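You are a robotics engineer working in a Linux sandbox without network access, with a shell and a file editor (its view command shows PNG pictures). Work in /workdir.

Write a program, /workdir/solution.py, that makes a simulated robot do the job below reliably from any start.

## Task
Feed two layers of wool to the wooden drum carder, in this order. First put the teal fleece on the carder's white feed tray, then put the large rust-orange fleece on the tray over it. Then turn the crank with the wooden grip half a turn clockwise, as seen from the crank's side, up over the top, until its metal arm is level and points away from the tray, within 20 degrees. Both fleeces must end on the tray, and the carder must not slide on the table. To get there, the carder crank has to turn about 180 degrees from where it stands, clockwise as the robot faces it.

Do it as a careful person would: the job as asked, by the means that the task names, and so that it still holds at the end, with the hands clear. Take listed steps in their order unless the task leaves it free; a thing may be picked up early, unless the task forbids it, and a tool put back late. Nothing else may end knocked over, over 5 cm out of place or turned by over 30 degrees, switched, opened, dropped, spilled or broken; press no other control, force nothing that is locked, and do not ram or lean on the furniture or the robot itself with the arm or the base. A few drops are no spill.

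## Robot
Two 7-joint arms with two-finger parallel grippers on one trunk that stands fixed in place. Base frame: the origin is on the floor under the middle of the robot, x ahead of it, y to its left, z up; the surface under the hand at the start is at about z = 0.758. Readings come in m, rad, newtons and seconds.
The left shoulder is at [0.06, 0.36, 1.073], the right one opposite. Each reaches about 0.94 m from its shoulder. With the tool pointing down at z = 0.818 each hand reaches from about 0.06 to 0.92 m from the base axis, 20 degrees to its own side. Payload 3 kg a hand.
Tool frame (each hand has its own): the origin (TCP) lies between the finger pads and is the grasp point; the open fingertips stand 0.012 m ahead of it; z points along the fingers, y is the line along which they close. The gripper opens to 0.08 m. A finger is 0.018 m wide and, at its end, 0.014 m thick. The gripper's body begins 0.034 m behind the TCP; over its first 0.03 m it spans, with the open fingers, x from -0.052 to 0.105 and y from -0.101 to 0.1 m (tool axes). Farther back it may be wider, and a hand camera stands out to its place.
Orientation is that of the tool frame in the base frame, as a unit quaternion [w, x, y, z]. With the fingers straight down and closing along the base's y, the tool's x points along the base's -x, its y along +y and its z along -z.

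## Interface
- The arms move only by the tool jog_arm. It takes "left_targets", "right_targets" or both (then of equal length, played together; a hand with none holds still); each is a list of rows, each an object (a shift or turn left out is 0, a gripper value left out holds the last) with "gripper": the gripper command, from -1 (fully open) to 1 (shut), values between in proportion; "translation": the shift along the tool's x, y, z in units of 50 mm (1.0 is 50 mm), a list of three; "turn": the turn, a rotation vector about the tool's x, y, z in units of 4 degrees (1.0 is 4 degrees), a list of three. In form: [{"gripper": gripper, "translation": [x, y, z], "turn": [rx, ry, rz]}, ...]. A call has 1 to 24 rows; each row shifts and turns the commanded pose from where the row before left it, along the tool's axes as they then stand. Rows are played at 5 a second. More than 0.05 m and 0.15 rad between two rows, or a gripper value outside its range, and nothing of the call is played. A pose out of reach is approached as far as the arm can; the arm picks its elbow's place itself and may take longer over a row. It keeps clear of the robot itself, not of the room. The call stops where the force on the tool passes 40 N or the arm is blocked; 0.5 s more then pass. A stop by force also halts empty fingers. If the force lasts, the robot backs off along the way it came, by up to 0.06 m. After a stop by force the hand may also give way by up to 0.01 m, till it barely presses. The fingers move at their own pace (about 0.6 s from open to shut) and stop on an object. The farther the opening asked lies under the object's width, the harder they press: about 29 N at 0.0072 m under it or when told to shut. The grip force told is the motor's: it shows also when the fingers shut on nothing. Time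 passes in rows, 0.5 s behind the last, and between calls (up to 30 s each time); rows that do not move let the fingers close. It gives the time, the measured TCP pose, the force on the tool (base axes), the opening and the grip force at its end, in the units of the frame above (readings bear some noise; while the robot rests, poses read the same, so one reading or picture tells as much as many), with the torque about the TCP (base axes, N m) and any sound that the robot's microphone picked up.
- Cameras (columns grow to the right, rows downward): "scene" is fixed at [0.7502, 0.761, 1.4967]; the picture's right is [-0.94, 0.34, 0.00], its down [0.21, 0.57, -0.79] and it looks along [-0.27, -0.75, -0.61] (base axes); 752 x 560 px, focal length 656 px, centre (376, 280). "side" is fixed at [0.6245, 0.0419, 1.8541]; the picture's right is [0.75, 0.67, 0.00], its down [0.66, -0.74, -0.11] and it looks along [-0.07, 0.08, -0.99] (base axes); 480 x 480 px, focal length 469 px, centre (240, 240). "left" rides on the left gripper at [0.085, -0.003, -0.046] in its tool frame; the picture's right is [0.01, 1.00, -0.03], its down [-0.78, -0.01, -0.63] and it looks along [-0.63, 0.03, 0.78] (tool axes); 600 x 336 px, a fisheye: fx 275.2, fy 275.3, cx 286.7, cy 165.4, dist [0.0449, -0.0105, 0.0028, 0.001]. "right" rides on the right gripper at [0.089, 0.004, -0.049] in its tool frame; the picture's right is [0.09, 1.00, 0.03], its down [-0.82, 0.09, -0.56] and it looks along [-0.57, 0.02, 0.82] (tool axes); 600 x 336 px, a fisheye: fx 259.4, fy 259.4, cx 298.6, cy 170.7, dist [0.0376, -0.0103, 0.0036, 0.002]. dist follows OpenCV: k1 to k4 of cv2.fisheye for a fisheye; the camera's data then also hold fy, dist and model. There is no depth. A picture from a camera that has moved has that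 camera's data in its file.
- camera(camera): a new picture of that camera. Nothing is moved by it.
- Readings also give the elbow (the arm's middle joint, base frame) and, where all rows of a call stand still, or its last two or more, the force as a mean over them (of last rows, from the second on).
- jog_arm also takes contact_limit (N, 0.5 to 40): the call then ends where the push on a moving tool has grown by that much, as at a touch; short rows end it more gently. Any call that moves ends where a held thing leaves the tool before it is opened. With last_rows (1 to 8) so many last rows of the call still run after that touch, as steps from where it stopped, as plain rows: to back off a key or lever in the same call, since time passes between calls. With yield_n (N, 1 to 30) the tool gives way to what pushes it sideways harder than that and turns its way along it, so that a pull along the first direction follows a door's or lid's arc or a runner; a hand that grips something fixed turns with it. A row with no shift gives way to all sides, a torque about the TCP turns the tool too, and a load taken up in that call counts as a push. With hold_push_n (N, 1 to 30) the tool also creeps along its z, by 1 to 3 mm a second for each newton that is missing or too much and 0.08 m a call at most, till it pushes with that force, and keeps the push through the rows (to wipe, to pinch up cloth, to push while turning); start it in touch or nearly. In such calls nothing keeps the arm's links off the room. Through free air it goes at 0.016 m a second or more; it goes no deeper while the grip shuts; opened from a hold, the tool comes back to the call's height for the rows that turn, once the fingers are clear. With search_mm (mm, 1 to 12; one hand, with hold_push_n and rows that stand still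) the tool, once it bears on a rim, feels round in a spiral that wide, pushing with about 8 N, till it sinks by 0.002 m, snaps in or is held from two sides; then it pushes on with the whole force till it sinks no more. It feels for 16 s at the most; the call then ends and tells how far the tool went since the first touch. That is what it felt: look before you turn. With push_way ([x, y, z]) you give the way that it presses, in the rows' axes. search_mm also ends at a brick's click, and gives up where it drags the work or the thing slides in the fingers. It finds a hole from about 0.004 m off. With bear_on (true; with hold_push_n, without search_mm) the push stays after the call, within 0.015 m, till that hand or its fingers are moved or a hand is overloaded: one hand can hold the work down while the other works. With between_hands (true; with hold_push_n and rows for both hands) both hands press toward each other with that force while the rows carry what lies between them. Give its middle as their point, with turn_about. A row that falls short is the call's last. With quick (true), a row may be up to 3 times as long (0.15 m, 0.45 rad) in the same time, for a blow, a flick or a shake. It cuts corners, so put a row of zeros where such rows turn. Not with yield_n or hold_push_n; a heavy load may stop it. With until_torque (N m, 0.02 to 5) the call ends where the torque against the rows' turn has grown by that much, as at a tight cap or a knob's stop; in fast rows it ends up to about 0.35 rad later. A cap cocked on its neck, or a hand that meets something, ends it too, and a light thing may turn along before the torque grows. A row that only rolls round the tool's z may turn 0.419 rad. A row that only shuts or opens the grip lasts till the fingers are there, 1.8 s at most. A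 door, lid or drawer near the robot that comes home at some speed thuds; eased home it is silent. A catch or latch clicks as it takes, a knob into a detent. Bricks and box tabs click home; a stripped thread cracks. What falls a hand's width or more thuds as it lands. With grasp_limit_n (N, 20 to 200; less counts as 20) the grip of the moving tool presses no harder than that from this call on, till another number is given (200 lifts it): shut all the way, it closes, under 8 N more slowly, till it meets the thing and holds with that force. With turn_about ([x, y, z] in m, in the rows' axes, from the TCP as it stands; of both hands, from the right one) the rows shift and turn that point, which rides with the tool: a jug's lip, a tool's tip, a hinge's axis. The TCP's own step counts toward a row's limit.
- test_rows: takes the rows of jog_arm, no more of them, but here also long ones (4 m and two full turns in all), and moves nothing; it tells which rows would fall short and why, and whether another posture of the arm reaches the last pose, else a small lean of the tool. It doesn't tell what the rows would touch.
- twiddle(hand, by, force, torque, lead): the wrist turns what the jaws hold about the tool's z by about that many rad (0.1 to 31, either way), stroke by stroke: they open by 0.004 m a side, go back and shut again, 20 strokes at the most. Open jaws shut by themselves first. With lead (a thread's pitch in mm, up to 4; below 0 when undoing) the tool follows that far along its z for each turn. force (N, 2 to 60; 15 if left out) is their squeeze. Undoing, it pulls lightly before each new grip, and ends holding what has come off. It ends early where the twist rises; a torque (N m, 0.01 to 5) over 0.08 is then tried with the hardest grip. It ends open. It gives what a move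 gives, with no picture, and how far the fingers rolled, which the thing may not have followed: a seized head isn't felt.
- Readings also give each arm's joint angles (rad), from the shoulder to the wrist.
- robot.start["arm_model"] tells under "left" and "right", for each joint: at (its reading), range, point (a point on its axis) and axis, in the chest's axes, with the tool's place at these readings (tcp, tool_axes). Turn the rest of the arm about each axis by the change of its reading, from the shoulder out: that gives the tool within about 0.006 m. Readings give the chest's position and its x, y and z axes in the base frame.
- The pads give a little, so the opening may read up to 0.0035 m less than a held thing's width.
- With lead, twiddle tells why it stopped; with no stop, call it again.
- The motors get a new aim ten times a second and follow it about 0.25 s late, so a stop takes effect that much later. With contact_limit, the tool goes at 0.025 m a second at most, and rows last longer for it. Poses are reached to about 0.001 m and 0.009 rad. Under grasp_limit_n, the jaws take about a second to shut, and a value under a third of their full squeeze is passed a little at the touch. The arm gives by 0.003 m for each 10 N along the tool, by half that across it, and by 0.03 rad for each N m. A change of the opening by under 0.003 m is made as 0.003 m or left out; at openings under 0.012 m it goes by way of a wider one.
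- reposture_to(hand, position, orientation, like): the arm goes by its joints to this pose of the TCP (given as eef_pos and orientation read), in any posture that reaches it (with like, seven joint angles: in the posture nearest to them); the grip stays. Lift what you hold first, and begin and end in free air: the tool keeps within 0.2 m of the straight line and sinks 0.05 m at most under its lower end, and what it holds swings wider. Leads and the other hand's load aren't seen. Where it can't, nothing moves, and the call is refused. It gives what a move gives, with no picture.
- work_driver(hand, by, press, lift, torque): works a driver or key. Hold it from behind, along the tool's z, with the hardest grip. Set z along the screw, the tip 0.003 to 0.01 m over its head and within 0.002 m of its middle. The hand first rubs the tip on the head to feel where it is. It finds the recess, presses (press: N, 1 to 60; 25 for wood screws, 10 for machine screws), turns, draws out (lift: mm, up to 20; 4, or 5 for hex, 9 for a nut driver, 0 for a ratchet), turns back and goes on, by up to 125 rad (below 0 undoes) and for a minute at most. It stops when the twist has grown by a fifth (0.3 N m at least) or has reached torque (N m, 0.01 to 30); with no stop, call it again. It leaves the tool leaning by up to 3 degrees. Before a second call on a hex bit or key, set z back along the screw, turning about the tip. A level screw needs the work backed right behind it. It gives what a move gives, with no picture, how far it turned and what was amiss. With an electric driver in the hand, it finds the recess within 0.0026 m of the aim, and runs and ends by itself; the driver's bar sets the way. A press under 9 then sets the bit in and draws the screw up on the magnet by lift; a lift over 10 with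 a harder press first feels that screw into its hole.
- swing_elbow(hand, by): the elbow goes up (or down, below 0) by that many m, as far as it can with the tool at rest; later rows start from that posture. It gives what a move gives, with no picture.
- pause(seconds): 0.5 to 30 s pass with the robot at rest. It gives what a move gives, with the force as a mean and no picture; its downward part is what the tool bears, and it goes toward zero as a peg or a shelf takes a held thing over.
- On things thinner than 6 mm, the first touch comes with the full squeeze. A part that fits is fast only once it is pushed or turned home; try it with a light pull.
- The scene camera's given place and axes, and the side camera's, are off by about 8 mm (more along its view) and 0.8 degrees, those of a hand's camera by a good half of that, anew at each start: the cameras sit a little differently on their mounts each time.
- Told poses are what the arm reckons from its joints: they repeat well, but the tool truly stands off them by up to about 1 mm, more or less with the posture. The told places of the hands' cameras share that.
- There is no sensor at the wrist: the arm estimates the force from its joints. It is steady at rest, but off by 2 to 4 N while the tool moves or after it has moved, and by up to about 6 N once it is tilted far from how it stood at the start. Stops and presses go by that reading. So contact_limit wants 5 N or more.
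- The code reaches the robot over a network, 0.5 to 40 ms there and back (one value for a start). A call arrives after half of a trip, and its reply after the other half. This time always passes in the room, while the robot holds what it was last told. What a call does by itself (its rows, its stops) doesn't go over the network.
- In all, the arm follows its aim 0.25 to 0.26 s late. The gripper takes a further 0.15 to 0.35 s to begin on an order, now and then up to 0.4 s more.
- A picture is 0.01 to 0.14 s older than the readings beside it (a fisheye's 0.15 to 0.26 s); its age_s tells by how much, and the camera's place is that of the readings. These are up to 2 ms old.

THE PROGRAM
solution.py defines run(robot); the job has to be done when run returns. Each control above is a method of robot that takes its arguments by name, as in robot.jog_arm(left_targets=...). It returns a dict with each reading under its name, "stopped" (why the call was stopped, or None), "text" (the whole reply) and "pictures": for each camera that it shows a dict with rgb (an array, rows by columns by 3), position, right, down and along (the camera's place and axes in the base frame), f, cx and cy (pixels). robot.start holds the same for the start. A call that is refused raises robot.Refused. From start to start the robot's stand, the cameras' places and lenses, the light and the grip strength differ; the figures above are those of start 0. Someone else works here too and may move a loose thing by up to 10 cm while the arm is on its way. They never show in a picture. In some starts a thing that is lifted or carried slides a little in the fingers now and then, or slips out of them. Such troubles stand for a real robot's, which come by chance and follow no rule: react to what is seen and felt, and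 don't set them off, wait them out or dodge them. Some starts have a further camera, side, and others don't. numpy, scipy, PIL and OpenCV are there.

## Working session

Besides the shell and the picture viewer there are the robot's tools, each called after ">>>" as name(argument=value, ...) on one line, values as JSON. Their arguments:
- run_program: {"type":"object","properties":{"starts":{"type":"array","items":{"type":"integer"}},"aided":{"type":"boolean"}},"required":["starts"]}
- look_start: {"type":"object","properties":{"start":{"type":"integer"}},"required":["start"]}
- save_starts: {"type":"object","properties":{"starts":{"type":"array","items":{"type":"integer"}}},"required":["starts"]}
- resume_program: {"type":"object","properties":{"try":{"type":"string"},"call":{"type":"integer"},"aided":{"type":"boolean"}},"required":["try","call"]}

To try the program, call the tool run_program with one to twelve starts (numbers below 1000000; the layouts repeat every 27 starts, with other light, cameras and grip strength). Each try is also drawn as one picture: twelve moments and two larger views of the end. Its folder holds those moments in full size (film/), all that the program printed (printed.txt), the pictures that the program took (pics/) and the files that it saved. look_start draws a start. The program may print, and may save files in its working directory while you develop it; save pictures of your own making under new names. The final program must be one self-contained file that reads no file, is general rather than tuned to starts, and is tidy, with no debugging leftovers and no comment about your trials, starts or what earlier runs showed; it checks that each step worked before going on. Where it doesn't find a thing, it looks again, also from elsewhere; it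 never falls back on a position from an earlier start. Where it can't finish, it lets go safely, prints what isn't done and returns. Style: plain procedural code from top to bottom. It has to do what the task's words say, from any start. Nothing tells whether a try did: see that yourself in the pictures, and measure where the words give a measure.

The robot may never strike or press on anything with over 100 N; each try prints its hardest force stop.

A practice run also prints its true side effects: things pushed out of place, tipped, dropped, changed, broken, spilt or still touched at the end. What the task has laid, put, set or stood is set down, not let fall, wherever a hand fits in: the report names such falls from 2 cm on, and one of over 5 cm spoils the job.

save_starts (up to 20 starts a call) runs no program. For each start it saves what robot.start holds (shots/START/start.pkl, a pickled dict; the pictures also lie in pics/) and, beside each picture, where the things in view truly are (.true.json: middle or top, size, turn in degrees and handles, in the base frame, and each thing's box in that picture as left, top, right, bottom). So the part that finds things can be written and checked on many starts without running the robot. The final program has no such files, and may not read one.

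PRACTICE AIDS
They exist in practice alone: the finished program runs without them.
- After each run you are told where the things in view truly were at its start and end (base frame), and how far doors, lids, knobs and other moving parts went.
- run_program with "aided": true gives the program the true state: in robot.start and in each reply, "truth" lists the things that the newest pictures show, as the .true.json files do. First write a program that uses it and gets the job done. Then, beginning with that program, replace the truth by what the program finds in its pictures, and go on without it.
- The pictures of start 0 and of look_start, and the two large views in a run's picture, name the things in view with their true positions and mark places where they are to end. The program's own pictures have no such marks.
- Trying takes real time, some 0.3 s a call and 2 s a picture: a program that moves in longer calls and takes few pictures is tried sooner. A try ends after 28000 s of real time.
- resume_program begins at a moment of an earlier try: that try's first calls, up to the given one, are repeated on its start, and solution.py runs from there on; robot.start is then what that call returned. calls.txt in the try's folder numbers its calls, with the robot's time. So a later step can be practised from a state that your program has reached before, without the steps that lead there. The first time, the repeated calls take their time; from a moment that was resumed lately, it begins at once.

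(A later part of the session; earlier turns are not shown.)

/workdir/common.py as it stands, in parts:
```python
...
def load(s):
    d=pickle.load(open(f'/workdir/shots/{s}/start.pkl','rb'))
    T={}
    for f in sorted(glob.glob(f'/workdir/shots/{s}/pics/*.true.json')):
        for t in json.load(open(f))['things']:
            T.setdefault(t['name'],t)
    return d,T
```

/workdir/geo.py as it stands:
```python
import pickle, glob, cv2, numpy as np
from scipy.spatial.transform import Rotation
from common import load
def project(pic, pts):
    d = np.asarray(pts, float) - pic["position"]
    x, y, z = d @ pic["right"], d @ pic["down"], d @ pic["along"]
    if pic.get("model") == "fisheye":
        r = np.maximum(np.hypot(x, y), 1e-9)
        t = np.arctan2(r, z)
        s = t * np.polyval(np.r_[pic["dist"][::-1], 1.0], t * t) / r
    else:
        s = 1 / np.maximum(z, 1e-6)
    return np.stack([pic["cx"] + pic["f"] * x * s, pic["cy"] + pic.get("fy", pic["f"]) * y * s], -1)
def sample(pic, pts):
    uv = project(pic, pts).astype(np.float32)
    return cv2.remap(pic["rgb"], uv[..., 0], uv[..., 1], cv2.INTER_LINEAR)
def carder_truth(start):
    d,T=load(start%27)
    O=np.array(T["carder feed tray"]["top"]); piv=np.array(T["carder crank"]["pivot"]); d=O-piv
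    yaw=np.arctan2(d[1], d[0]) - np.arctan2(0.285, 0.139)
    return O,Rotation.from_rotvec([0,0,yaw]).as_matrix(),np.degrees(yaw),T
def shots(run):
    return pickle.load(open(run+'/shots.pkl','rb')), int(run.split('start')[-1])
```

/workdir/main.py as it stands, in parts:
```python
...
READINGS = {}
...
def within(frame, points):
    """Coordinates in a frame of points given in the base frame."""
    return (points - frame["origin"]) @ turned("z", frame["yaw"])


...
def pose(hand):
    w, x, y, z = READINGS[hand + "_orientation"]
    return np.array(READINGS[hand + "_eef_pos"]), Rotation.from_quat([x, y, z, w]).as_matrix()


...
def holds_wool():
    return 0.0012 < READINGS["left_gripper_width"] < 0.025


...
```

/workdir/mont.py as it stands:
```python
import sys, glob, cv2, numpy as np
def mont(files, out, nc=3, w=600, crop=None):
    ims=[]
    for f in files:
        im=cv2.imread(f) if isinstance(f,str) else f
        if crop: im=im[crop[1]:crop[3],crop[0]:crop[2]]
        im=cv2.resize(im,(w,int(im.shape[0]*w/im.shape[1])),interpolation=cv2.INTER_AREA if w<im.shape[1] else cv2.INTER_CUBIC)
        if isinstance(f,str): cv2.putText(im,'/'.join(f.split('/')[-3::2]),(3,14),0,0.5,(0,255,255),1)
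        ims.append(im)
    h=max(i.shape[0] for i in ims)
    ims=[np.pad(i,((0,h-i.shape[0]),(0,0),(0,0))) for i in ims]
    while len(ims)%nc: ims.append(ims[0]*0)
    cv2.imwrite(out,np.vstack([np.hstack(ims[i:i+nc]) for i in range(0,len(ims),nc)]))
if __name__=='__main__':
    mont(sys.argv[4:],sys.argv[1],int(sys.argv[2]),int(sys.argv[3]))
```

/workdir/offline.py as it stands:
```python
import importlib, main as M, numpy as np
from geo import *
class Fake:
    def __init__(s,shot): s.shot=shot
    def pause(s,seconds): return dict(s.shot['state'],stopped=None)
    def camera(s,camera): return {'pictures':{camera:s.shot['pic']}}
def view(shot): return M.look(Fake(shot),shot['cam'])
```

```bash
cd /workdir && wc main.py && cat main.py
```

```text
  612  3440 28227 main.py
"""Lay the teal and then the rust fleece on the drum carder's tray, and turn its crank half a turn.

The left hand carries the fleeces, with its camera turned to the far side so that the fingers can
lean out toward the tray. The right hand turns the crank.

The carder's frame has its origin in the middle of the tray's top, x along the crank's axle (away
from the robot), y toward the tray's open end and z up. Lengths are in m, angles in degrees.
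"""
from contextlib import suppress

import cv2
import numpy as np
from scipy import ndimage
from scipy.optimize import least_squares
from scipy.spatial.transform import Rotation

UP = np.array([0.0, 0.0, 1.0])
FINGERS_DOWN = np.diag([-1.0, 1.0, -1.0])
BASE = {"origin": np.zeros(3), "yaw": 0.0}
OPEN, AJAR, SHUT = -1.0, -0.1, 1.0
FINGERTIP = 0.014  # height of the TCP over a surface that the open fingers touch
NOMINAL_TABLE = 0.758

# The carder's build, in its own frame.
TRAY_OVER_TABLE = 0.0985
TRAY_HALF_WIDTH = 0.10
TRAY_END = 0.0985
CLEAR_OF_ROLLER = 0.022  # least y at which the gripper's body passes the small roller
CRANK_AXLE = np.array([-0.285, 0.0365])  # y, z
CRANK_RADIUS = 0.085
GRIP_X = -0.205
CARDER_BOXES = [((-0.128, 0.20), (-0.445, 0.155), (-0.10, 0.035)),
                ((-0.128, 0.20), (-0.445, 0.03), (-0.10, 0.085)),
                ((-0.255, -0.12), (-0.225, -0.175), (0.015, 0.06))]

# How far each fleece may hang below the fingers, and how much of the tray it has to cover (m2).
TEAL = {"name": "teal", "hue": "teal", "hang": 0.09, "cover": 0.006}
RUST = {"name": "rust", "hue": "orange", "hang": 0.16, "cover": 0.014}

READINGS = {}
CAMERA_AHEAD = {"left": 0.0, "right": 0.0}  # how far a camera truly sits ahead of its told place


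# ---------------------------------------------------------------- geometry

def turned(axis, degrees):
    return Rotation.from_euler(axis, degrees, degrees=True).as_matrix()


def at(frame, x, y, z):
    """Base coordinates of a point, or of arrays of points, given in a frame."""
    return frame["origin"] + np.stack(np.broadcast_arrays(x, y, z), -1) @ turned("z", frame["yaw"]).T


def within(frame, points):
    """Coordinates in a frame of points given in the base frame."""
    return (points - frame["origin"]) @ turned("z", frame["yaw"])


def level_grid(frame, xs, ys, z, cell):
    return at(frame, np.arange(*xs, cell)[:, None], np.arange(*ys, cell)[None, :], z)


def box_corners(box):
    return np.stack(np.meshgrid(*box), -1).reshape(-1, 3)


def leaning(yaw, lean, roll=0.0):
    """Tool axes with the camera on the far side, the fingers leaning ahead and rolled to the right."""
    return turned("z", yaw) @ turned("x", -roll) @ turned("y", -lean) @ turned("z", 180) @ FINGERS_DOWN


# ---------------------------------------------------------------- moving

def note(reply):
    READINGS.update(reply)
    return reply["stopped"]


def pose(hand):
    w, x, y, z = READINGS[hand + "_orientation"]
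    return np.array(READINGS[hand + "_eef_pos"]), Rotation.from_quat([x, y, z, w]).as_matrix()


def play(robot, hand, rows, **options):
    """Play any number of rows; return why they were stopped, or None."""
    for first in range(0, len(rows), 24):
        stopped = note(robot.jog_arm(**{hand + "_targets": rows[first:first + 24]}, **options))
        if stopped:
            return stopped
    return None


def rows_through(hand, poses, step, turn_step=0.14):
    """Rows that lead a hand through (position, axes) poses on straight lines."""
    position, axes = pose(hand)
    rows = []
    for goal, goal_axes in poses:
        turn = Rotation.from_matrix(axes.T @ goal_axes).as_rotvec()
        count = 1 + int(max(np.linalg.norm(goal - position) / step, np.linalg.norm(turn) / turn_step))
        for i in range(count):
            row_axes = axes @ Rotation.from_rotvec(turn * i / count).as_matrix()
            rows.append({"translation": ((goal - position) @ row_axes / count / 0.05).tolist(),
                         "turn": (np.degrees(turn) / count / 4).tolist()})
        position, axes = goal, goal_axes
    return rows


def in_reach(robot, poses):
    return "fall short" not in robot.test_rows(left_targets=rows_through("left", poses, np.inf, np.inf))["text"]


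def move(robot, hand, poses, step=0.04, **options):
    return play(robot, hand, rows_through(hand, poses, step), **options)


def travel(robot, hand, poses, step=0.04):
    """Move an empty hand through free air and make sure that it arrives."""
    stopped = move(robot, hand, poses, step)
    if np.linalg.norm(pose(hand)[0] - poses[-1][0]) > 0.02:
        raise RuntimeError(f"the {hand} hand fell short of its goal ({stopped or 'out of reach'})")


def shift(robot, hand, by, step=0.02, **options):
    position, axes = pose(hand)
    return move(robot, hand, [(position + by, axes)], step, **options)


def set_fingers(robot, hand, command, rows=1, **options):
    return play(robot, hand, [{"gripper": command}] * rows, **options)


def touch_down(robot, hand, lowest):
    """Lower the hand gently, to the given height at most; tell whether it met something."""
    position, axes = pose(hand)
    return bool(move(robot, hand, [(np.r_[position[:2], lowest], axes)], 0.004, contact_limit=6))


def park(robot, hand):
    if hand == "left":
        travel(robot, hand, [(np.array([0.55, 0.45, 1.15]), leaning(0, 10))])
    else:
        travel(robot, hand, [(np.array([0.38, -0.62, 1.15]), FINGERS_DOWN)])


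def reach_to(robot, point):
    """Level distance from the left shoulder to a point."""
    shoulder = np.add(READINGS["chest position"], robot.start["arm_model"]["left"]["point"][0])
    return np.linalg.norm((point - shoulder)[:2])


# ---------------------------------------------------------------- seeing

def project(view, points):
    """Pixels of points in a hand camera's fisheye picture."""
    x, y, z = ((points - view["position"]) @ view[axis] for axis in ("right", "down", "along"))
    radius = np.maximum(np.hypot(x, y), 1e-9)
    angle = np.arctan2(radius, z)
    scale = angle * np.polyval(np.r_[view["dist"][::-1], 1.0], angle ** 2) / radius
    return np.stack([view["cx"] + view["f"] * x * scale, view["cy"] + view["fy"] * y * scale], -1)


def blank_out(view, corners):
    """The same view with the pixels that a box covers marked as unseen."""
    usable = view["usable"].copy()
    for face in ([0, 1, 3, 2], [4, 5, 7, 6], [0, 1, 5, 4], [2, 3, 7, 6], [0, 2, 6, 4], [1, 3, 7, 5]):
        outline = np.linspace(corners[face], corners[np.roll(face, -1)], 12, axis=1).reshape(-1, 3)
        cv2.fillPoly(usable, [np.round(project(view, outline)).astype(np.int32)], 0)
    return dict(view, usable=usable)


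def look(robot, hand):
    """A picture from a hand at rest, with log colours and a mask of the pixels that show the room."""
    note(robot.pause(seconds=0.5))
    view = dict(robot.camera(camera=hand)["pictures"][hand])
    view["position"] = view["position"] + CAMERA_AHEAD[hand] * np.array(view["along"])
    view["colour"] = np.log(cv2.GaussianBlur(view["rgb"].astype(np.float32), (0, 0), 0.8) + 6)
    rows, columns = np.indices(view["rgb"].shape[:2])
    view["usable"] = (np.hypot(columns - view["cx"], rows - view["cy"]) < 1.1 * view["f"]).astype(np.uint8)
    position, axes = pose(hand)
    gap = READINGS[hand + "_gripper_width"] / 2
    for side in (-1, 1):
        finger = ((-0.014, 0.014), (side * (gap - 0.005), side * (gap + 0.024)), (-0.045, 0.016))
        view = blank_out(view, position + box_corners(finger) @ axes.T)
    return view


def sample(view, points):
    """The log colours that a view shows at a 2-d array of points, and which of these it sees."""
    pixels = project(view, points).astype(np.float32)
    return (cv2.remap(view["colour"], pixels, None, cv2.INTER_LINEAR),
            cv2.remap(view["usable"], pixels, None, cv2.INTER_NEAREST) > 0)


def median_colour(view, points):
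    colour, seen = sample(view, points)
    return np.median(colour[seen], axis=0)


def has_hue(colour, table_colour, hue):
    """Which colours are teal, or orange like the rust wool and the wood, next to the table's."""
    red, green, blue = np.moveaxis(colour - table_colour, -1, 0)
    if hue == "teal":
        return (red - green < -0.25) & (red - blue < -0.2)
    return (red - blue > 0.42) & (red - green > 0.08)


def patches(mask, speck):
    """The connected parts of a mask, without specks and holes, the largest first."""
    kernel = np.ones((speck, speck), np.uint8)
    mask = cv2.morphologyEx(mask.astype(np.uint8), cv2.MORPH_CLOSE, np.ones((3, 3), np.uint8))
    mask = cv2.morphologyEx(ndimage.binary_fill_holes(mask).astype(np.uint8), cv2.MORPH_OPEN, kernel)
    labels, count = ndimage.label(mask)
    return sorted((labels == i + 1 for i in range(count)), key=np.sum, reverse=True)


# ---------------------------------------------------------------- finding the carder

def spot_tray(view):
    """Rough frame of the carder: where a white square of the tray's size lies amid wood, or None."""
    cell, z = 0.005, NOMINAL_TABLE + TRAY_OVER_TABLE
    table_colour = median_colour(view, level_grid(BASE, (0.35, 0.7), (-0.6, 0.6), NOMINAL_TABLE, cell))
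    x, y = np.abs(np.mgrid[-26:27, -26:27]) * cell
    floor = (x < TRAY_HALF_WIDTH) & (y < TRAY_END)
    inside, around = floor / floor.sum(), ~floor / (~floor).sum()
    best, found = 0.6, None
    for yaw in range(-40, 41, 2):
        points = level_grid(dict(BASE, yaw=yaw), (0.2, 1.15), (-0.8, 0.8), z, cell)
        colour, seen = sample(view, points)
        wood = np.float32(seen & has_hue(colour, table_colour, "orange"))
        white = np.float32(seen & (colour[..., 2] > table_colour[2] + 0.45))
        score = cv2.filter2D(white, -1, inside - around) * (cv2.filter2D(wood, -1, around) > 0.12)
        if score.max() > best:
            best = score.max()
            found = {"origin": points.reshape(-1, 3)[score.argmax()], "yaw": yaw, "table_colour": table_colour}
    return found


def fit_tray(carder, views):
    """Fit the carder's frame to the three edges where the tray meets wood. None if they don't fit."""
    edges = [((1, 0), TRAY_HALF_WIDTH), ((-1, 0), TRAY_HALF_WIDTH), ((0, 1), TRAY_END)]
    along, across = np.linspace(-0.075, 0.075, 31)[:, None], np.linspace(-0.018, 0.018, 73)[None, :]
    marks = []
    for view in views:
        for (nx, ny), distance in edges:
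            points = at(carder, nx * (distance + across) + ny * along, ny * (distance + across) + nx * along, 0)
            colour, seen = sample(view, points)
            rise = ndimage.gaussian_filter1d(colour[..., 0] - colour[..., 2], 2, axis=1, order=1)
            peaks = (rise > 0.016) & (rise == ndimage.maximum_filter1d(rise, 9, axis=1))
            for i, j in enumerate(peaks.argmax(axis=1)):
                if j > 0 and seen[i, :j + 8].all():
                    marks.append([*view["position"], *(points[i, j] - view["position"]), nx, ny, distance])
    if len(marks) < 40 * len(views):
        return None
    eyes, rays, normals, distances = np.split(np.array(marks), [3, 6, 8], axis=1)

    def misses(guess):
        hits = eyes + rays * (guess[2] - eyes[:, 2:]) / rays[:, 2:]
        return (within({"origin": guess[:3], "yaw": guess[3]}, hits)[:, :2] * normals).sum(1) - distances[:, 0]

    fit = least_squares(misses, [*carder["origin"], carder["yaw"]], loss="soft_l1", f_scale=0.0005)
    if np.median(np.abs(fit.fun)) > 0.002 or abs(fit.x[2] - carder["origin"][2]) > 0.04:
        return None
    return dict(carder, origin=fit.x[:3], yaw=fit.x[3])


def over_tray(carder, y=0.02):
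    """A pose of the left hand in which its camera sees the whole tray."""
    return at(carder, -0.02, y, 0.2), leaning(carder["yaw"], max(carder["lean"] + 3, 26))


def feel_tray(robot, carder):
    """Touch the tray to learn its true height, and with it how the left camera sits on its mount."""
    travel(robot, "left", [(at(carder, 0, 0.03, 0.05), leaning(carder["yaw"], carder["lean"]))])
    if not touch_down(robot, "left", carder["origin"][2] - 0.02):
        raise RuntimeError("no tray was felt where one was seen")
    too_high = carder["origin"][2] - (pose("left")[0][2] - FINGERTIP)
    CAMERA_AHEAD["left"] += too_high
    shift(robot, "left", 0.15 * UP, 0.03)
    return dict(carder, origin=carder["origin"] - too_high * UP)


def find_carder(robot):
    park(robot, "right")
    travel(robot, "left", [(np.array([0.55, 0.12, 1.22]), turned("z", -90) @ FINGERS_DOWN)])
    for place in ([0.62, 0.06, 1.25], [0.70, 0.25, 1.22], [0.62, -0.12, 1.22], [0.5, 0.1, 1.3]):
        travel(robot, "left", [(np.array(place), leaning(0, 39))])
        carder = spot_tray(look(robot, "left"))
        views = []
        for y in (0.09, -0.01):
            if carder:
                carder["lean"] = np.interp(reach_to(robot, carder["origin"]), [0.785, 0.88], [6, 33])
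                travel(robot, "left", [over_tray(carder, y)])
                views.append(look(robot, "left"))
                carder = fit_tray(carder, views)
        if carder:
            return feel_tray(robot, carder)
    raise RuntimeError("the carder's tray was not found")


# ---------------------------------------------------------------- finding the fleeces

def describe(carder, cells, cell):
    """Middle, heading, length and area of a patch of wool; the heading makes it fit the tray's width."""
    middle, (width, length), angle = cv2.minAreaRect(within(carder, cells)[:, :2].astype(np.float32))
    angle, odd = (angle + 45) % 90 - 45, (angle + 45) // 90 % 2
    if odd:
        width, length = length, width
    if width > max(length, 2 * TRAY_HALF_WIDTH) + 0.025:
        angle, width, length = angle + 90, length, width
    return {"middle": np.r_[at(carder, *middle, 0)[:2], cells[0, 2]], "yaw": carder["yaw"] + angle,
            "length": length, "width": width, "area": len(cells) * cell ** 2, "cells": cells}


def wool_on_table(carder, view, hue):
    """The patch of wool of this hue that a view shows on the table, or None."""
    cell = 0.003
    for box in CARDER_BOXES:
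        view = blank_out(view, at(carder, *box_corners(box).T))
    points = level_grid(carder, (-0.66, 0.15), (-0.48, 0.48), 0.005 - TRAY_OVER_TABLE, cell)
    colour, seen = sample(view, points)
    wool = seen & has_hue(colour, carder["table_colour"], hue)
    tinge = colour - carder["table_colour"]
    bare = seen & (np.ptp(tinge, axis=-1) < 0.15)
    lighter = tinge - (np.median(tinge[bare]) if bare.any() else 0)
    for patch in patches(wool, 7):
        if hue == "orange":
            if np.median(lighter[patch][:, 0]) < -0.2:
                continue  # the wooden floor, in the shade beyond the table's edge
            cream_edge = (seen & (lighter[..., 0] > 0.2) & (lighter[..., 0] - lighter[..., 2] > 0.03)
                          & (ndimage.distance_transform_edt(~patch) * cell < 0.025))
            patch = patches(patch | cream_edge, 7)[0]
        found = describe(carder, points[patch], cell)
        if found["area"] > (0.003 if hue == "teal" else 0.008) and max(found["length"], found["width"]) < 0.35:
            return found
    return None


def wool_on_tray(robot, carder, hue):
    """Look at the tray; the patch of wool of this hue between its walls, or None."""
    cell = 0.002
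    travel(robot, "left", [over_tray(carder)])
    points = level_grid(carder, (-0.092, 0.093), (-0.09, 0.091), 0.005, cell)
    colour, seen = sample(look(robot, "left"), points)
    found = patches(seen & has_hue(colour, carder["table_colour"], hue), 7)
    if found and found[0].sum() * cell ** 2 > 0.0015:
        return describe(carder, points[found[0]], cell)
    return None


def lies_well(carder, fleece, wool):
    """Whether a patch on the tray is large and central enough to be the whole fleece."""
    if not wool or wool["area"] < fleece["cover"]:
        return False
    x, y, _ = within(carder, wool["cells"].mean(0))
    return abs(x) < 0.025 and abs(y) < 0.035


def search_table(robot, carder, fleece):
    for x, y in ((-0.32, 0.0), (-0.25, 0.25), (-0.25, -0.2), (-0.05, 0.25), (-0.18, 0.0)):
        travel(robot, "left", [(at(carder, x, y, 0.28), leaning(carder["yaw"], 20))])
        found = wool_on_table(carder, look(robot, "left"), fleece["hue"])
        if found:
            return found
    raise RuntimeError(f"the {fleece['name']} fleece was not found")


# ---------------------------------------------------------------- handling the fleeces

def pinch_pose(robot, carder, wool):
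    """Where and how to pinch a fleece on the table. A long one is taken nearer to its outer end."""
    place = wool["middle"] + turned("z", wool["yaw"])[:, 1] * np.clip((wool["length"] - 0.195) / 2, 0.003, 0.04)
    x, y, z = within(carder, place)
    obstacle = -0.25 if y < -0.07 else -0.13  # x of the crank's grip, or of the carder's side
    if x > obstacle - 0.115:  # lean the hand back from it, so that the camera stays clear
        choices = [(at(carder, min(x, obstacle - room), y, z), leaning(carder["yaw"], lean))
                   for room, lean in ((0.075, 35), (0.095, 20), (0.115, 0))]
    else:  # wool hangs straight if the hand leans here as it will over the tray
        choices = [(place, leaning(wool["yaw"], lean)) for lean in np.arange(carder["lean"], -21, -5)]
    for place, axes in choices:
        way = [(place + height * UP, axes) for height in (0.17, 0.0, 0.25)]
        if in_reach(robot, way + [(at(carder, -0.1, 0, 0.2), leaning(carder["yaw"], carder["lean"]))]):
            return place, axes
    raise RuntimeError("a fleece lies out of reach")


def come_down_on(robot, carder, fleece):
    """Bring the open fingers close over a fleece on the table, following it if it is moved."""
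    wool = search_table(robot, carder, fleece)
    for attempt in range(5):
        lean = np.interp(reach_to(robot, wool["middle"]), [0.25, 0.45], [2, 15])
        travel(robot, "left", [(wool["middle"] + [0.05, 0, 0.25], leaning(carder["yaw"], lean))])
        before, wool = wool, wool_on_table(carder, look(robot, "left"), fleece["hue"])
        if not wool:
            return None
        if np.linalg.norm(wool["middle"] - before["middle"]) > 0.025:
            continue
        place, axes = pinch_pose(robot, carder, wool)
        travel(robot, "left", [(place + 0.17 * UP, axes), (place + 0.05 * UP, axes)])
        view = look(robot, "left")
        close = wool_on_table(carder, view, fleece["hue"])
        expected = wool["cells"][sample(view, wool["cells"][None])[1][0]]
        if close and np.linalg.norm(close["cells"].mean(0) - expected.mean(0)) < 0.015 + 0.005 * attempt:
            return wool
        shift(robot, "left", 0.12 * UP, 0.04)
    return None


def holds_wool():
    return 0.0012 < READINGS["left_gripper_width"] < 0.025


def pinch_up(robot, surface):
    """Set the open fingertips on the wool and gather a fold of it; tell whether they hold one."""
    if not touch_down(robot, "left", surface) or pose("left")[0][2] > surface + FINGERTIP + 0.02:
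        return False
    set_fingers(robot, "left", SHUT, 6, hold_push_n=5, push_way=(-UP @ pose("left")[1]).tolist())
    return holds_wool()


def carry(robot, carder, stations, step, **options):
    """Take the wool through (x, y, z, roll) stations in the carder's frame; tell whether it came along."""
    poses = [(at(carder, x, y, z), leaning(carder["yaw"], carder["lean"], roll)) for x, y, z, roll in stations]
    move(robot, "left", poses, step, **options)
    return holds_wool() and np.linalg.norm(pose("left")[0] - poses[-1][0]) < 0.02


def lay_flat(robot, carder):
    """Set a short fleece down till the fingertips feel the tray, and spread it by opening them."""
    if not carry(robot, carder, [(0, CLEAR_OF_ROLLER, 0.06, 0)], 0.015):
        return False
    if not touch_down(robot, "left", carder["origin"][2]) or not holds_wool():
        return False
    shift(robot, "left", 0.003 * UP)
    set_fingers(robot, "left", OPEN)
    return True


def lay_along(robot, carder):
    """Set a long fleece's hanging end down before the roller and pay it out toward the open end."""
    laid = (carry(robot, carder, [(0, -0.045, 0.16, 15)], 0.02)
            and carry(robot, carder, [(0, -0.043, 0.138, 15), (0, 0.005, 0.095, 10), (0, 0.036, 0.06, 5)], 0.008)
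            and carry(robot, carder, [(0, 0.046, 0.031, 0)], 0.005, contact_limit=7))
    if laid:
        set_fingers(robot, "left", AJAR)
    return laid


def bring_from_table(robot, carder, fleece):
    """Take a fleece from the table, over the side wall and onto the tray; tell whether it was set down."""
    wool = come_down_on(robot, carder, fleece)
    if not wool or not pinch_up(robot, carder["origin"][2] - TRAY_OVER_TABLE):
        return False
    height = fleece["hang"] + 0.06
    if shift(robot, "left", (height + 0.03) * UP, 0.03) or not holds_wool():
        return False
    if not carry(robot, carder, [(-0.25, CLEAR_OF_ROLLER, height, 0), (0, CLEAR_OF_ROLLER, height, 8)], 0.03):
        return False
    return lay_along(robot, carder) if wool["length"] > 0.21 else lay_flat(robot, carder)


def centre_on_tray(robot, carder, wool):
    """Take up wool that lies on the tray and set it down nearer to the middle; tell whether that worked."""
    offset = within(carder, wool["cells"].mean(0))[:2]
    pinch = np.clip(offset, [-0.04, CLEAR_OF_ROLLER], [0.04, 0.04])
    goal = np.clip(pinch - 1.3 * offset, [-0.04, -0.03], [0.04, 0.07])
    axes = leaning(carder["yaw"], max(carder["lean"], 15))
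    travel(robot, "left", [(at(carder, *pinch, 0.12), axes), (at(carder, *pinch, 0.06), axes)])
    laid = (pinch_up(robot, carder["origin"][2])
            and carry(robot, carder, [(*pinch, 0.07, 0), (*goal, 0.07, 15)], 0.015)
            and carry(robot, carder, [(*goal, 0.03, 15)], 0.005, contact_limit=7))
    if laid:
        set_fingers(robot, "left", AJAR)
    return laid


def let_go(robot, hand):
    """Set down any wool that a hand still holds, and raise the hand open above the carder."""
    if hand == "right":
        set_fingers(robot, hand, OPEN)
    elif holds_wool():
        touch_down(robot, hand, NOMINAL_TABLE)
        set_fingers(robot, hand, AJAR)
    shift(robot, hand, max(NOMINAL_TABLE + 0.29 - pose(hand)[0][2], 0) * UP)
    set_fingers(robot, hand, OPEN)


def feed(robot, carder, fleece):
    """Put a fleece on the tray and see that it lies there. One that fell or lies askew is taken again."""
    on_tray = None
    for _ in range(8):
        laid = centre_on_tray(robot, carder, on_tray) if on_tray else bring_from_table(robot, carder, fleece)
        let_go(robot, "left")
        on_tray = wool_on_tray(robot, carder, fleece["hue"])
        if laid and lies_well(carder, fleece, on_tray):
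            return
    if not lies_well(carder, fleece, on_tray):
        raise RuntimeError(f"the {fleece['name']} fleece could not be laid on the tray")


# ---------------------------------------------------------------- the crank

def crank_arm(angle):
    """From the axle to the grip (y, z); the arm points at the tray at 0 degrees and up at 90."""
    return CRANK_RADIUS * np.array([np.cos(np.radians(angle)), np.sin(np.radians(angle))])


def grip_in_views(carder, views):
    """Where (y, z) on the crank's circle all views show a wooden rod along x, or None."""
    cell = 0.001
    y, z = np.meshgrid(*(np.arange(-0.13, 0.13, cell) + middle for middle in CRANK_AXLE), indexing="ij")
    solid = np.ones(y.shape, bool)
    for view in views:
        table_colour = median_colour(view, level_grid(carder, (-0.35, -0.15), (-0.6, 0.1), -TRAY_OVER_TABLE, 0.005))
        for x in (GRIP_X - 0.015, GRIP_X):
            colour, _ = sample(view, at(carder, x, y, z))
            wood_or_glare = has_hue(colour, table_colour, "orange") | (colour[..., 0] > np.log(235))
            solid &= ndimage.binary_closing(wood_or_glare, iterations=6)
    for patch in patches(solid, 9):
        grip = np.array([y[patch].mean(), z[patch].mean()])
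        on_circle = abs(np.linalg.norm(grip - CRANK_AXLE) - CRANK_RADIUS) < 0.025
        if on_circle and 0.0003 < patch.sum() * cell ** 2 < 0.002:
            return grip
    return None


def height_error(carder, views):
    """How much too high a camera sees things: the table's grain matches that far over its felt height."""
    def agreement(error):
        points = level_grid(carder, (-0.25, -0.14), (-0.45, -0.05), error - TRAY_OVER_TABLE, 0.002)
        colours = [sample(view, points)[0] for view in views]
        grains = [np.clip(colour - cv2.GaussianBlur(colour, (0, 0), 4), -0.03, 0.03) for colour in colours]
        return np.corrcoef([grain.ravel() for grain in grains]).mean()

    return max(np.arange(-0.025, 0.026, 0.001), key=agreement)


def find_crank(robot, carder):
    """The grip's place (y, z) and the crank's angle, from three views that have the table behind it."""
    axes = turned("z", carder["yaw"]) @ turned("y", 8) @ FINGERS_DOWN
    for x, z, spread in ((-0.168, 0.21, 0.12), (-0.18, 0.25, 0.11), (-0.16, 0.18, 0.09)):
        views = []
        for aside in (-spread, 0, spread):
            travel(robot, "right", [(at(carder, x, CRANK_AXLE[0] + aside, z), axes)])
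            views.append(look(robot, "right"))
        grip = grip_in_views(carder, views)
        if grip is not None:
            grip[1] -= height_error(carder, views)
            y, z = grip - CRANK_AXLE
            return grip, (np.degrees(np.arctan2(z, y)) + 90) % 360 - 90
    raise RuntimeError("the crank's grip was not found")


def swing_crank(robot, carder, grip, angle):
    """Take the grip from above and lead it over the top, easing off whatever would push the carder."""
    frame_axes = turned("z", carder["yaw"])
    place = at(carder, GRIP_X, *grip)
    travel(robot, "right", [(np.r_[place[:2], pose("right")[0][2]], frame_axes @ FINGERS_DOWN),
                            (place + 0.04 * UP, frame_axes @ FINGERS_DOWN)])
    if touch_down(robot, "right", place[2]):
        return
    idle_force = np.array(READINGS["right_wrist_force"])
    set_fingers(robot, "right", -0.2)
    set_fingers(robot, "right", SHUT, 10, yield_n=3, grasp_limit_n=20)
    angles = np.linspace(angle, 180, 2 * int(abs(180 - angle) / 10) + 3)
    for i in range(0, len(angles) - 1, 2):
        force = (READINGS["right_wrist_force"] - idle_force) @ frame_axes
        if not 0.015 < READINGS["right_gripper_width"] < 0.035 or np.linalg.norm(force) > 20:
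            return
        outward = crank_arm(angles[i]) / CRANK_RADIUS
        ease = 0.00006 * np.r_[force[0], outward * (outward @ force[1:])]
        steps = [np.r_[0, crank_arm(angles[j + 1]) - crank_arm(angles[j])] + ease for j in (i, i + 1)]
        if play(robot, "right", [{"translation": (frame_axes @ step @ pose("right")[1] / 0.05).tolist()}
                                 for step in steps]):
            return


def turn_crank(robot, carder):
    park(robot, "left")
    grip, angle = find_crank(robot, carder)
    for _ in range(4):
        swing_crank(robot, carder, grip, angle)
        let_go(robot, "right")
        grip, angle = find_crank(robot, carder)
        if abs(angle - 180) < 10:
            park(robot, "right")
            return
    raise RuntimeError(f"the crank stands {abs(180 - angle):.0f} degrees from its goal")


# ---------------------------------------------------------------- the job

def run(robot):
    note(robot.start)
    CAMERA_AHEAD["left"] = 0.0
    to_do = ["teal fleece on the tray", "rust fleece over it", "half a turn of the crank", "wool still in place"]
    try:
        carder = find_carder(robot)
        for fleece in (TEAL, RUST):
            feed(robot, carder, fleece)
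            to_do.pop(0)
        turn_crank(robot, carder)
        to_do.pop(0)
        if not lies_well(carder, RUST, wool_on_tray(robot, carder, RUST["hue"])):
            raise RuntimeError("the wool has left the middle of the tray")
        park(robot, "left")
        print("Both fleeces are on the tray and the crank has made half a turn.")
    except (RuntimeError, robot.Refused) as trouble:
        for hand in ("left", "right"):
            with suppress(robot.Refused):
                let_go(robot, hand)
        print(f"Stopped: {trouble}. Not done: {', '.join(to_do)}.")
```

```bash
cd /workdir && cat devtail.py mkdev.sh trays.py tagm.py; ls runs | tail -30
```

```text
# ================= development wrapper
import pickle as _pk, sys as _sys, time as _time, traceback as _tb
_real_run = run


class _Proxy:
    def __init__(s, robot):
        s._r = robot; s.start = robot.start; s.Refused = robot.Refused
        s._log = open("log.txt", "w"); s._shots = []; s._n = 0

    def __getattr__(s, name):
        f = getattr(s._r, name)

        def call(**kw):
            fr = _sys._getframe(1); chain = []
            while fr and fr.f_code.co_name != "run":
                if fr.f_code.co_name not in ("play", "move", "look", "<listcomp>"): chain.append(fr.f_code.co_name)
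                fr = fr.f_back
            tag = ">".join(chain[::-1][-3:])
            r = f(**kw); s._n += 1
            if name == "camera":
                cam = kw["camera"]
                s._shots.append(dict(tag=chain[0] if chain else "", n=s._n, cam=cam, pic=r["pictures"][cam], truth=r.get("truth"),
                                     state={k: v for k, v in READINGS.items() if k not in ("truth", "text", "arm_model", "pictures")}))
                tr = [(t["name"][:4], t["centre"], t.get("lies_open")) for t in (r.get("truth") or []) if "fleece" in t["name"]]
                s._log.write(f"{s._n} PIC#{len(s._shots) - 1} {tag} {tr}\n")
            elif name == "test_rows":
                s._log.write(f"{s._n} TEST {r['text'][:150]}\n")
            elif name != "pause":
                h = "right" if "right_targets" in kw or kw.get("hand") == "right" else "left"
                s._log.write(f"{s._n} t={r['clock']} {tag} {h[0]} {r[h + '_eef_pos']} F{r[h + '_wrist_force']} w{r[h + '_gripper_width']} g{r[h + '_grasp_force']} {(r['stopped'] or '')[:18]} q{np.round(r[h + '_joint angles'], 1).tolist()}\n")
                if r["stopped"] and "touch" not in tag: s._log.write("   TEXT " + r["text"].replace("\n", " | ")[:500] + "\n")
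            s._log.flush()
            return r
        return call


def run(robot):
    p = _Proxy(robot)
    try:
        _real_run(p)
    except Exception:
        print(_tb.format_exc())
    _pk.dump(p._shots, open("shots.pkl", "wb"))
    print("clock", READINGS["clock"], "calls", p._n, "pics", len(p._shots))
cat main.py devtail.py > solution.py && python3 -c "import solution"
import sys
from offline import *
from mont import mont
ims=[]
nc=int(sys.argv[1]); sel=sys.argv[2]
for run in sys.argv[3:]:
    S,st=shots(run)
    O,C,yaw,T=carder_truth(st); c=dict(origin=O,yaw=yaw+0.17)
    K=[s for s in S if s['tag']=='wool_on_tray']
    for s in eval('K['+sel+']'):
        im=np.ascontiguousarray(sample(s['pic'],M.level_grid(c,(-0.13,0.13),(-0.13,0.15),0.005,0.001))[...,::-1]); cv2.rectangle(im,(45,35),(215,225),(0,255,0),1); cv2.putText(im,str(st),(3,18),0,0.6,(0,255,255),2); ims.append(im)
mont(ims,'v/a.png',nc,min(280,1700//nc))
import sys,pickle,cv2,numpy as np
from mont import mont
out,nc,w,tags=sys.argv[1],int(sys.argv[2]),int(sys.argv[3]),sys.argv[4].split(',')
ims=[]
for r in sys.argv[5:]:
    for s in pickle.load(open(r+'/shots.pkl','rb')):
        if s['tag'] in tags or tags==['all']:
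            im=np.ascontiguousarray(s['pic']['rgb'][...,::-1]); cv2.putText(im,r.split('/')[-1]+' '+s['tag'],(3,18),0,0.6,(0,255,255),2); ims.append(im)
mont(ims,out,nc,w)
006_start45
007_start46
007_start47
007_start48
007_start49
007_start50
007_start51
007_start52
007_start53
007_start54
007_start55
007_start56
007_start57
008_start57
009_start57
010_start57
011_start61
011_start64
011_start67
011_start70
011_start71
011_start81
012_start61
012_start62
012_start64
012_start67
012_start70
012_start71
012_start81
012_start83
```

```bash
cd /workdir && python3 trays.py 6 0:3 runs/012* && ls runs/012_start61 runs/012_start61/film | head -50
```

```text
runs/012_start61:
calls.txt
film
film.png
log.txt
pics
printed.txt
shots.pkl
solution.py

runs/012_start61/film:
00_0s.png
01_13s.png
02_29s.png
03_42s.png
04_53s.png
05_64s.png
06_83s.png
07_96s.png
08_108s.png
09_120s.png
10_144s.png
11_153s.png
```

View /workdir/v/a.png

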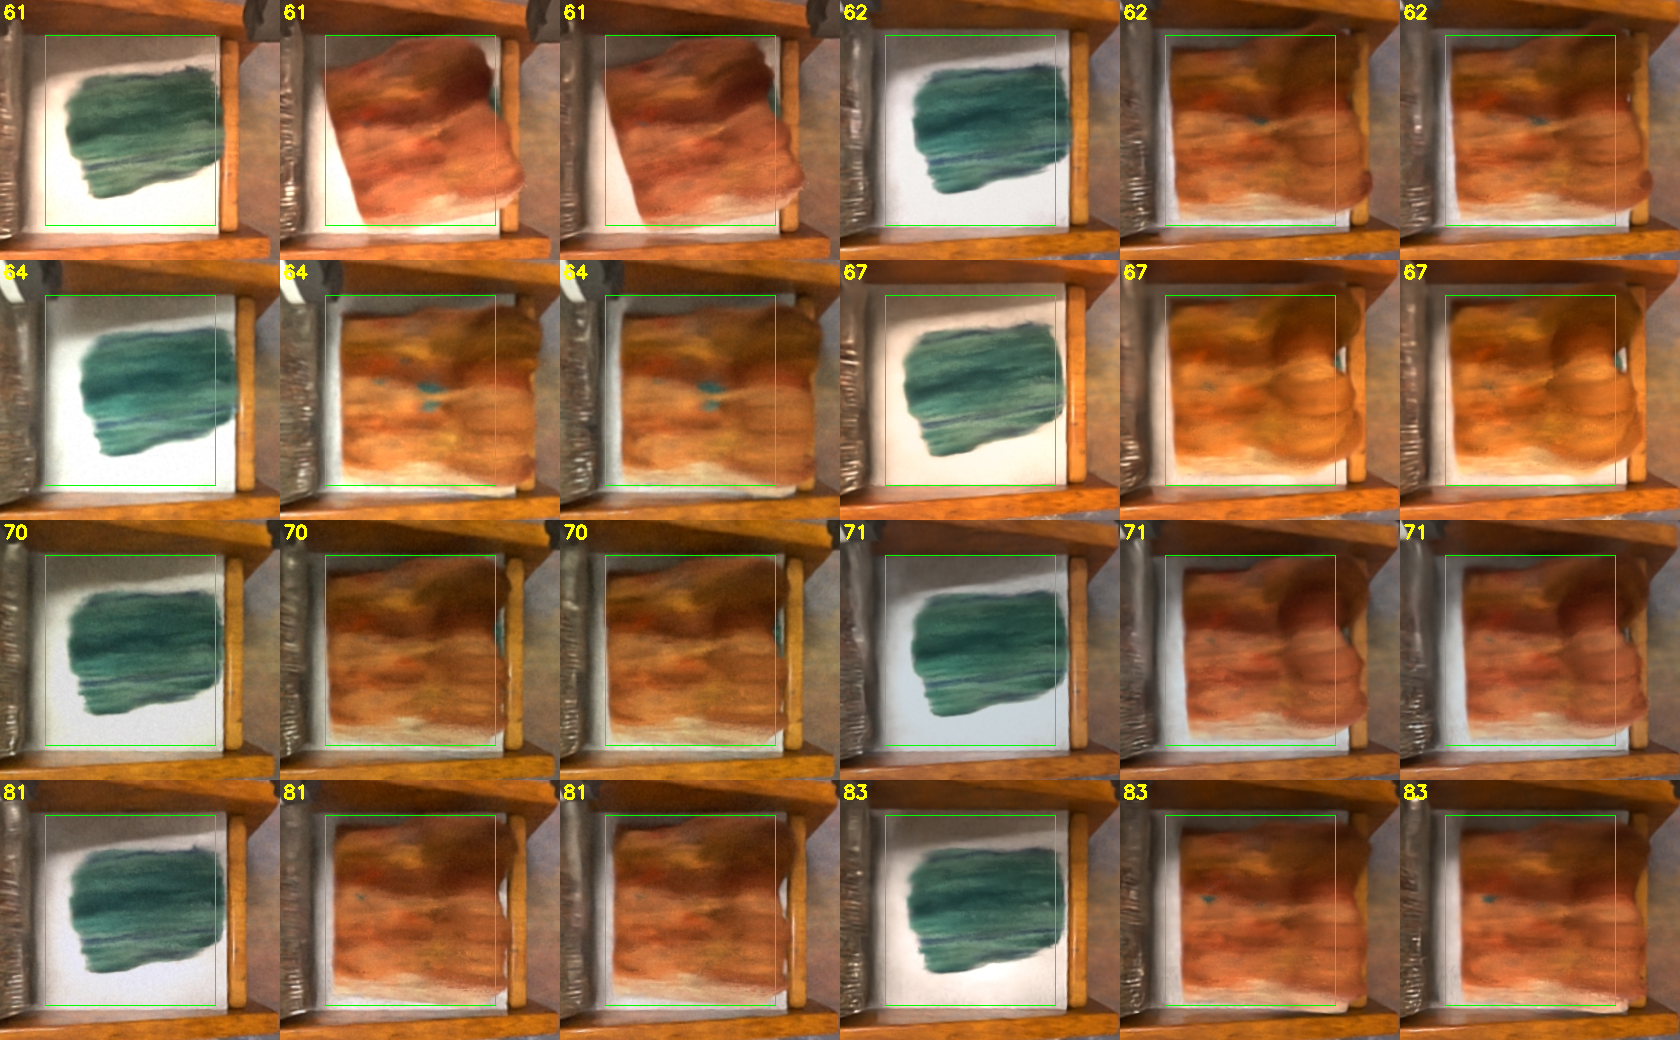

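```bash
cd /workdir && ls shots | tr '\n' ' '; cat offline.py; cat > inject.py <<'EOF'


# ================= fault injection (practice only)
_PLAN = @@PLAN@@
_orig_play = play
_done = []


def play(robot, hand, rows, **options):
    key = tuple(np.round(robot.start["left_eef_pos"], 3)) + tuple(np.round(robot.start["pictures"]["scene"]["position"], 3))
    plan = min(_PLAN, key=lambda p: np.linalg.norm(np.subtract(p[0], key)))[1]
    fr = _sys._getframe(1); loc = None
    while fr:
        if fr.f_code.co_name == "bring_from_table": loc = fr.f_locals
        fr = fr.f_back
    if loc and not _done and hand == "left" and loc["fleece"]["name"] == plan[0] and holds_wool() and "translation" in rows[0]:
        p, R = pose("left")
        for k, row in enumerate(rows):
            p = p + R @ np.array(row["translation"]) * 0.05
            R = R @ Rotation.from_rotvec(np.radians(np.array(row["turn"]) * 4)).as_matrix()
            X, Y, Z = within(loc["carder"], p)
            if eval(plan[1]):
                _done.append(1)
                _orig_play(robot, hand, rows[:k + 1])
                _orig_play(robot, hand, [{"gripper": 0.2}] * 4 + [{"gripper": 1}] * 2)
                print("INJECTED", plan, np.round([X, Y, Z], 3), "width", READINGS["left_gripper_width"])
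                return "injected slip"
    return _orig_play(robot, hand, rows, **options)
EOF
cat > mkinj.py <<'EOF'
import sys,pickle,numpy as np
plan=eval(sys.argv[1]); P=[]
for st,p in plan.items():
    s=pickle.load(open(f'shots/{st}/start.pkl','rb'))
    P.append((np.round(list(s['left_eef_pos'])+list(s['pictures']['scene']['position']),3).tolist(),p))
open('solution.py','w').write(open('main.py').read()+open('devtail.py').read()+open('inject.py').read().replace('@@PLAN@@',repr(P)))
import solution
EOF
python3 mkinj.py "{1:('teal','Z>0.0'),2:('teal','X>-0.2'),3:('teal','X>-0.125'),4:('teal','X>-0.06'),5:('rust','Z>0.05'),6:('rust','X>-0.22'),7:('rust','X>-0.125'),8:('rust','X>-0.02')}"
```

```text
0 1 10 11 12 13 14 15 16 17 18 19 2 20 21 22 23 24 25 26 27 28 29 3 30 31 32 33 34 35 36 37 38 39 4 5 6 7 8 9 import importlib, main as M, numpy as np
from geo import *
class Fake:
    def __init__(s,shot): s.shot=shot
    def pause(s,seconds): return dict(s.shot['state'],stopped=None)
    def camera(s,camera): return {'pictures':{camera:s.shot['pic']}}
def view(shot): return M.look(Fake(shot),shot['cam'])
```

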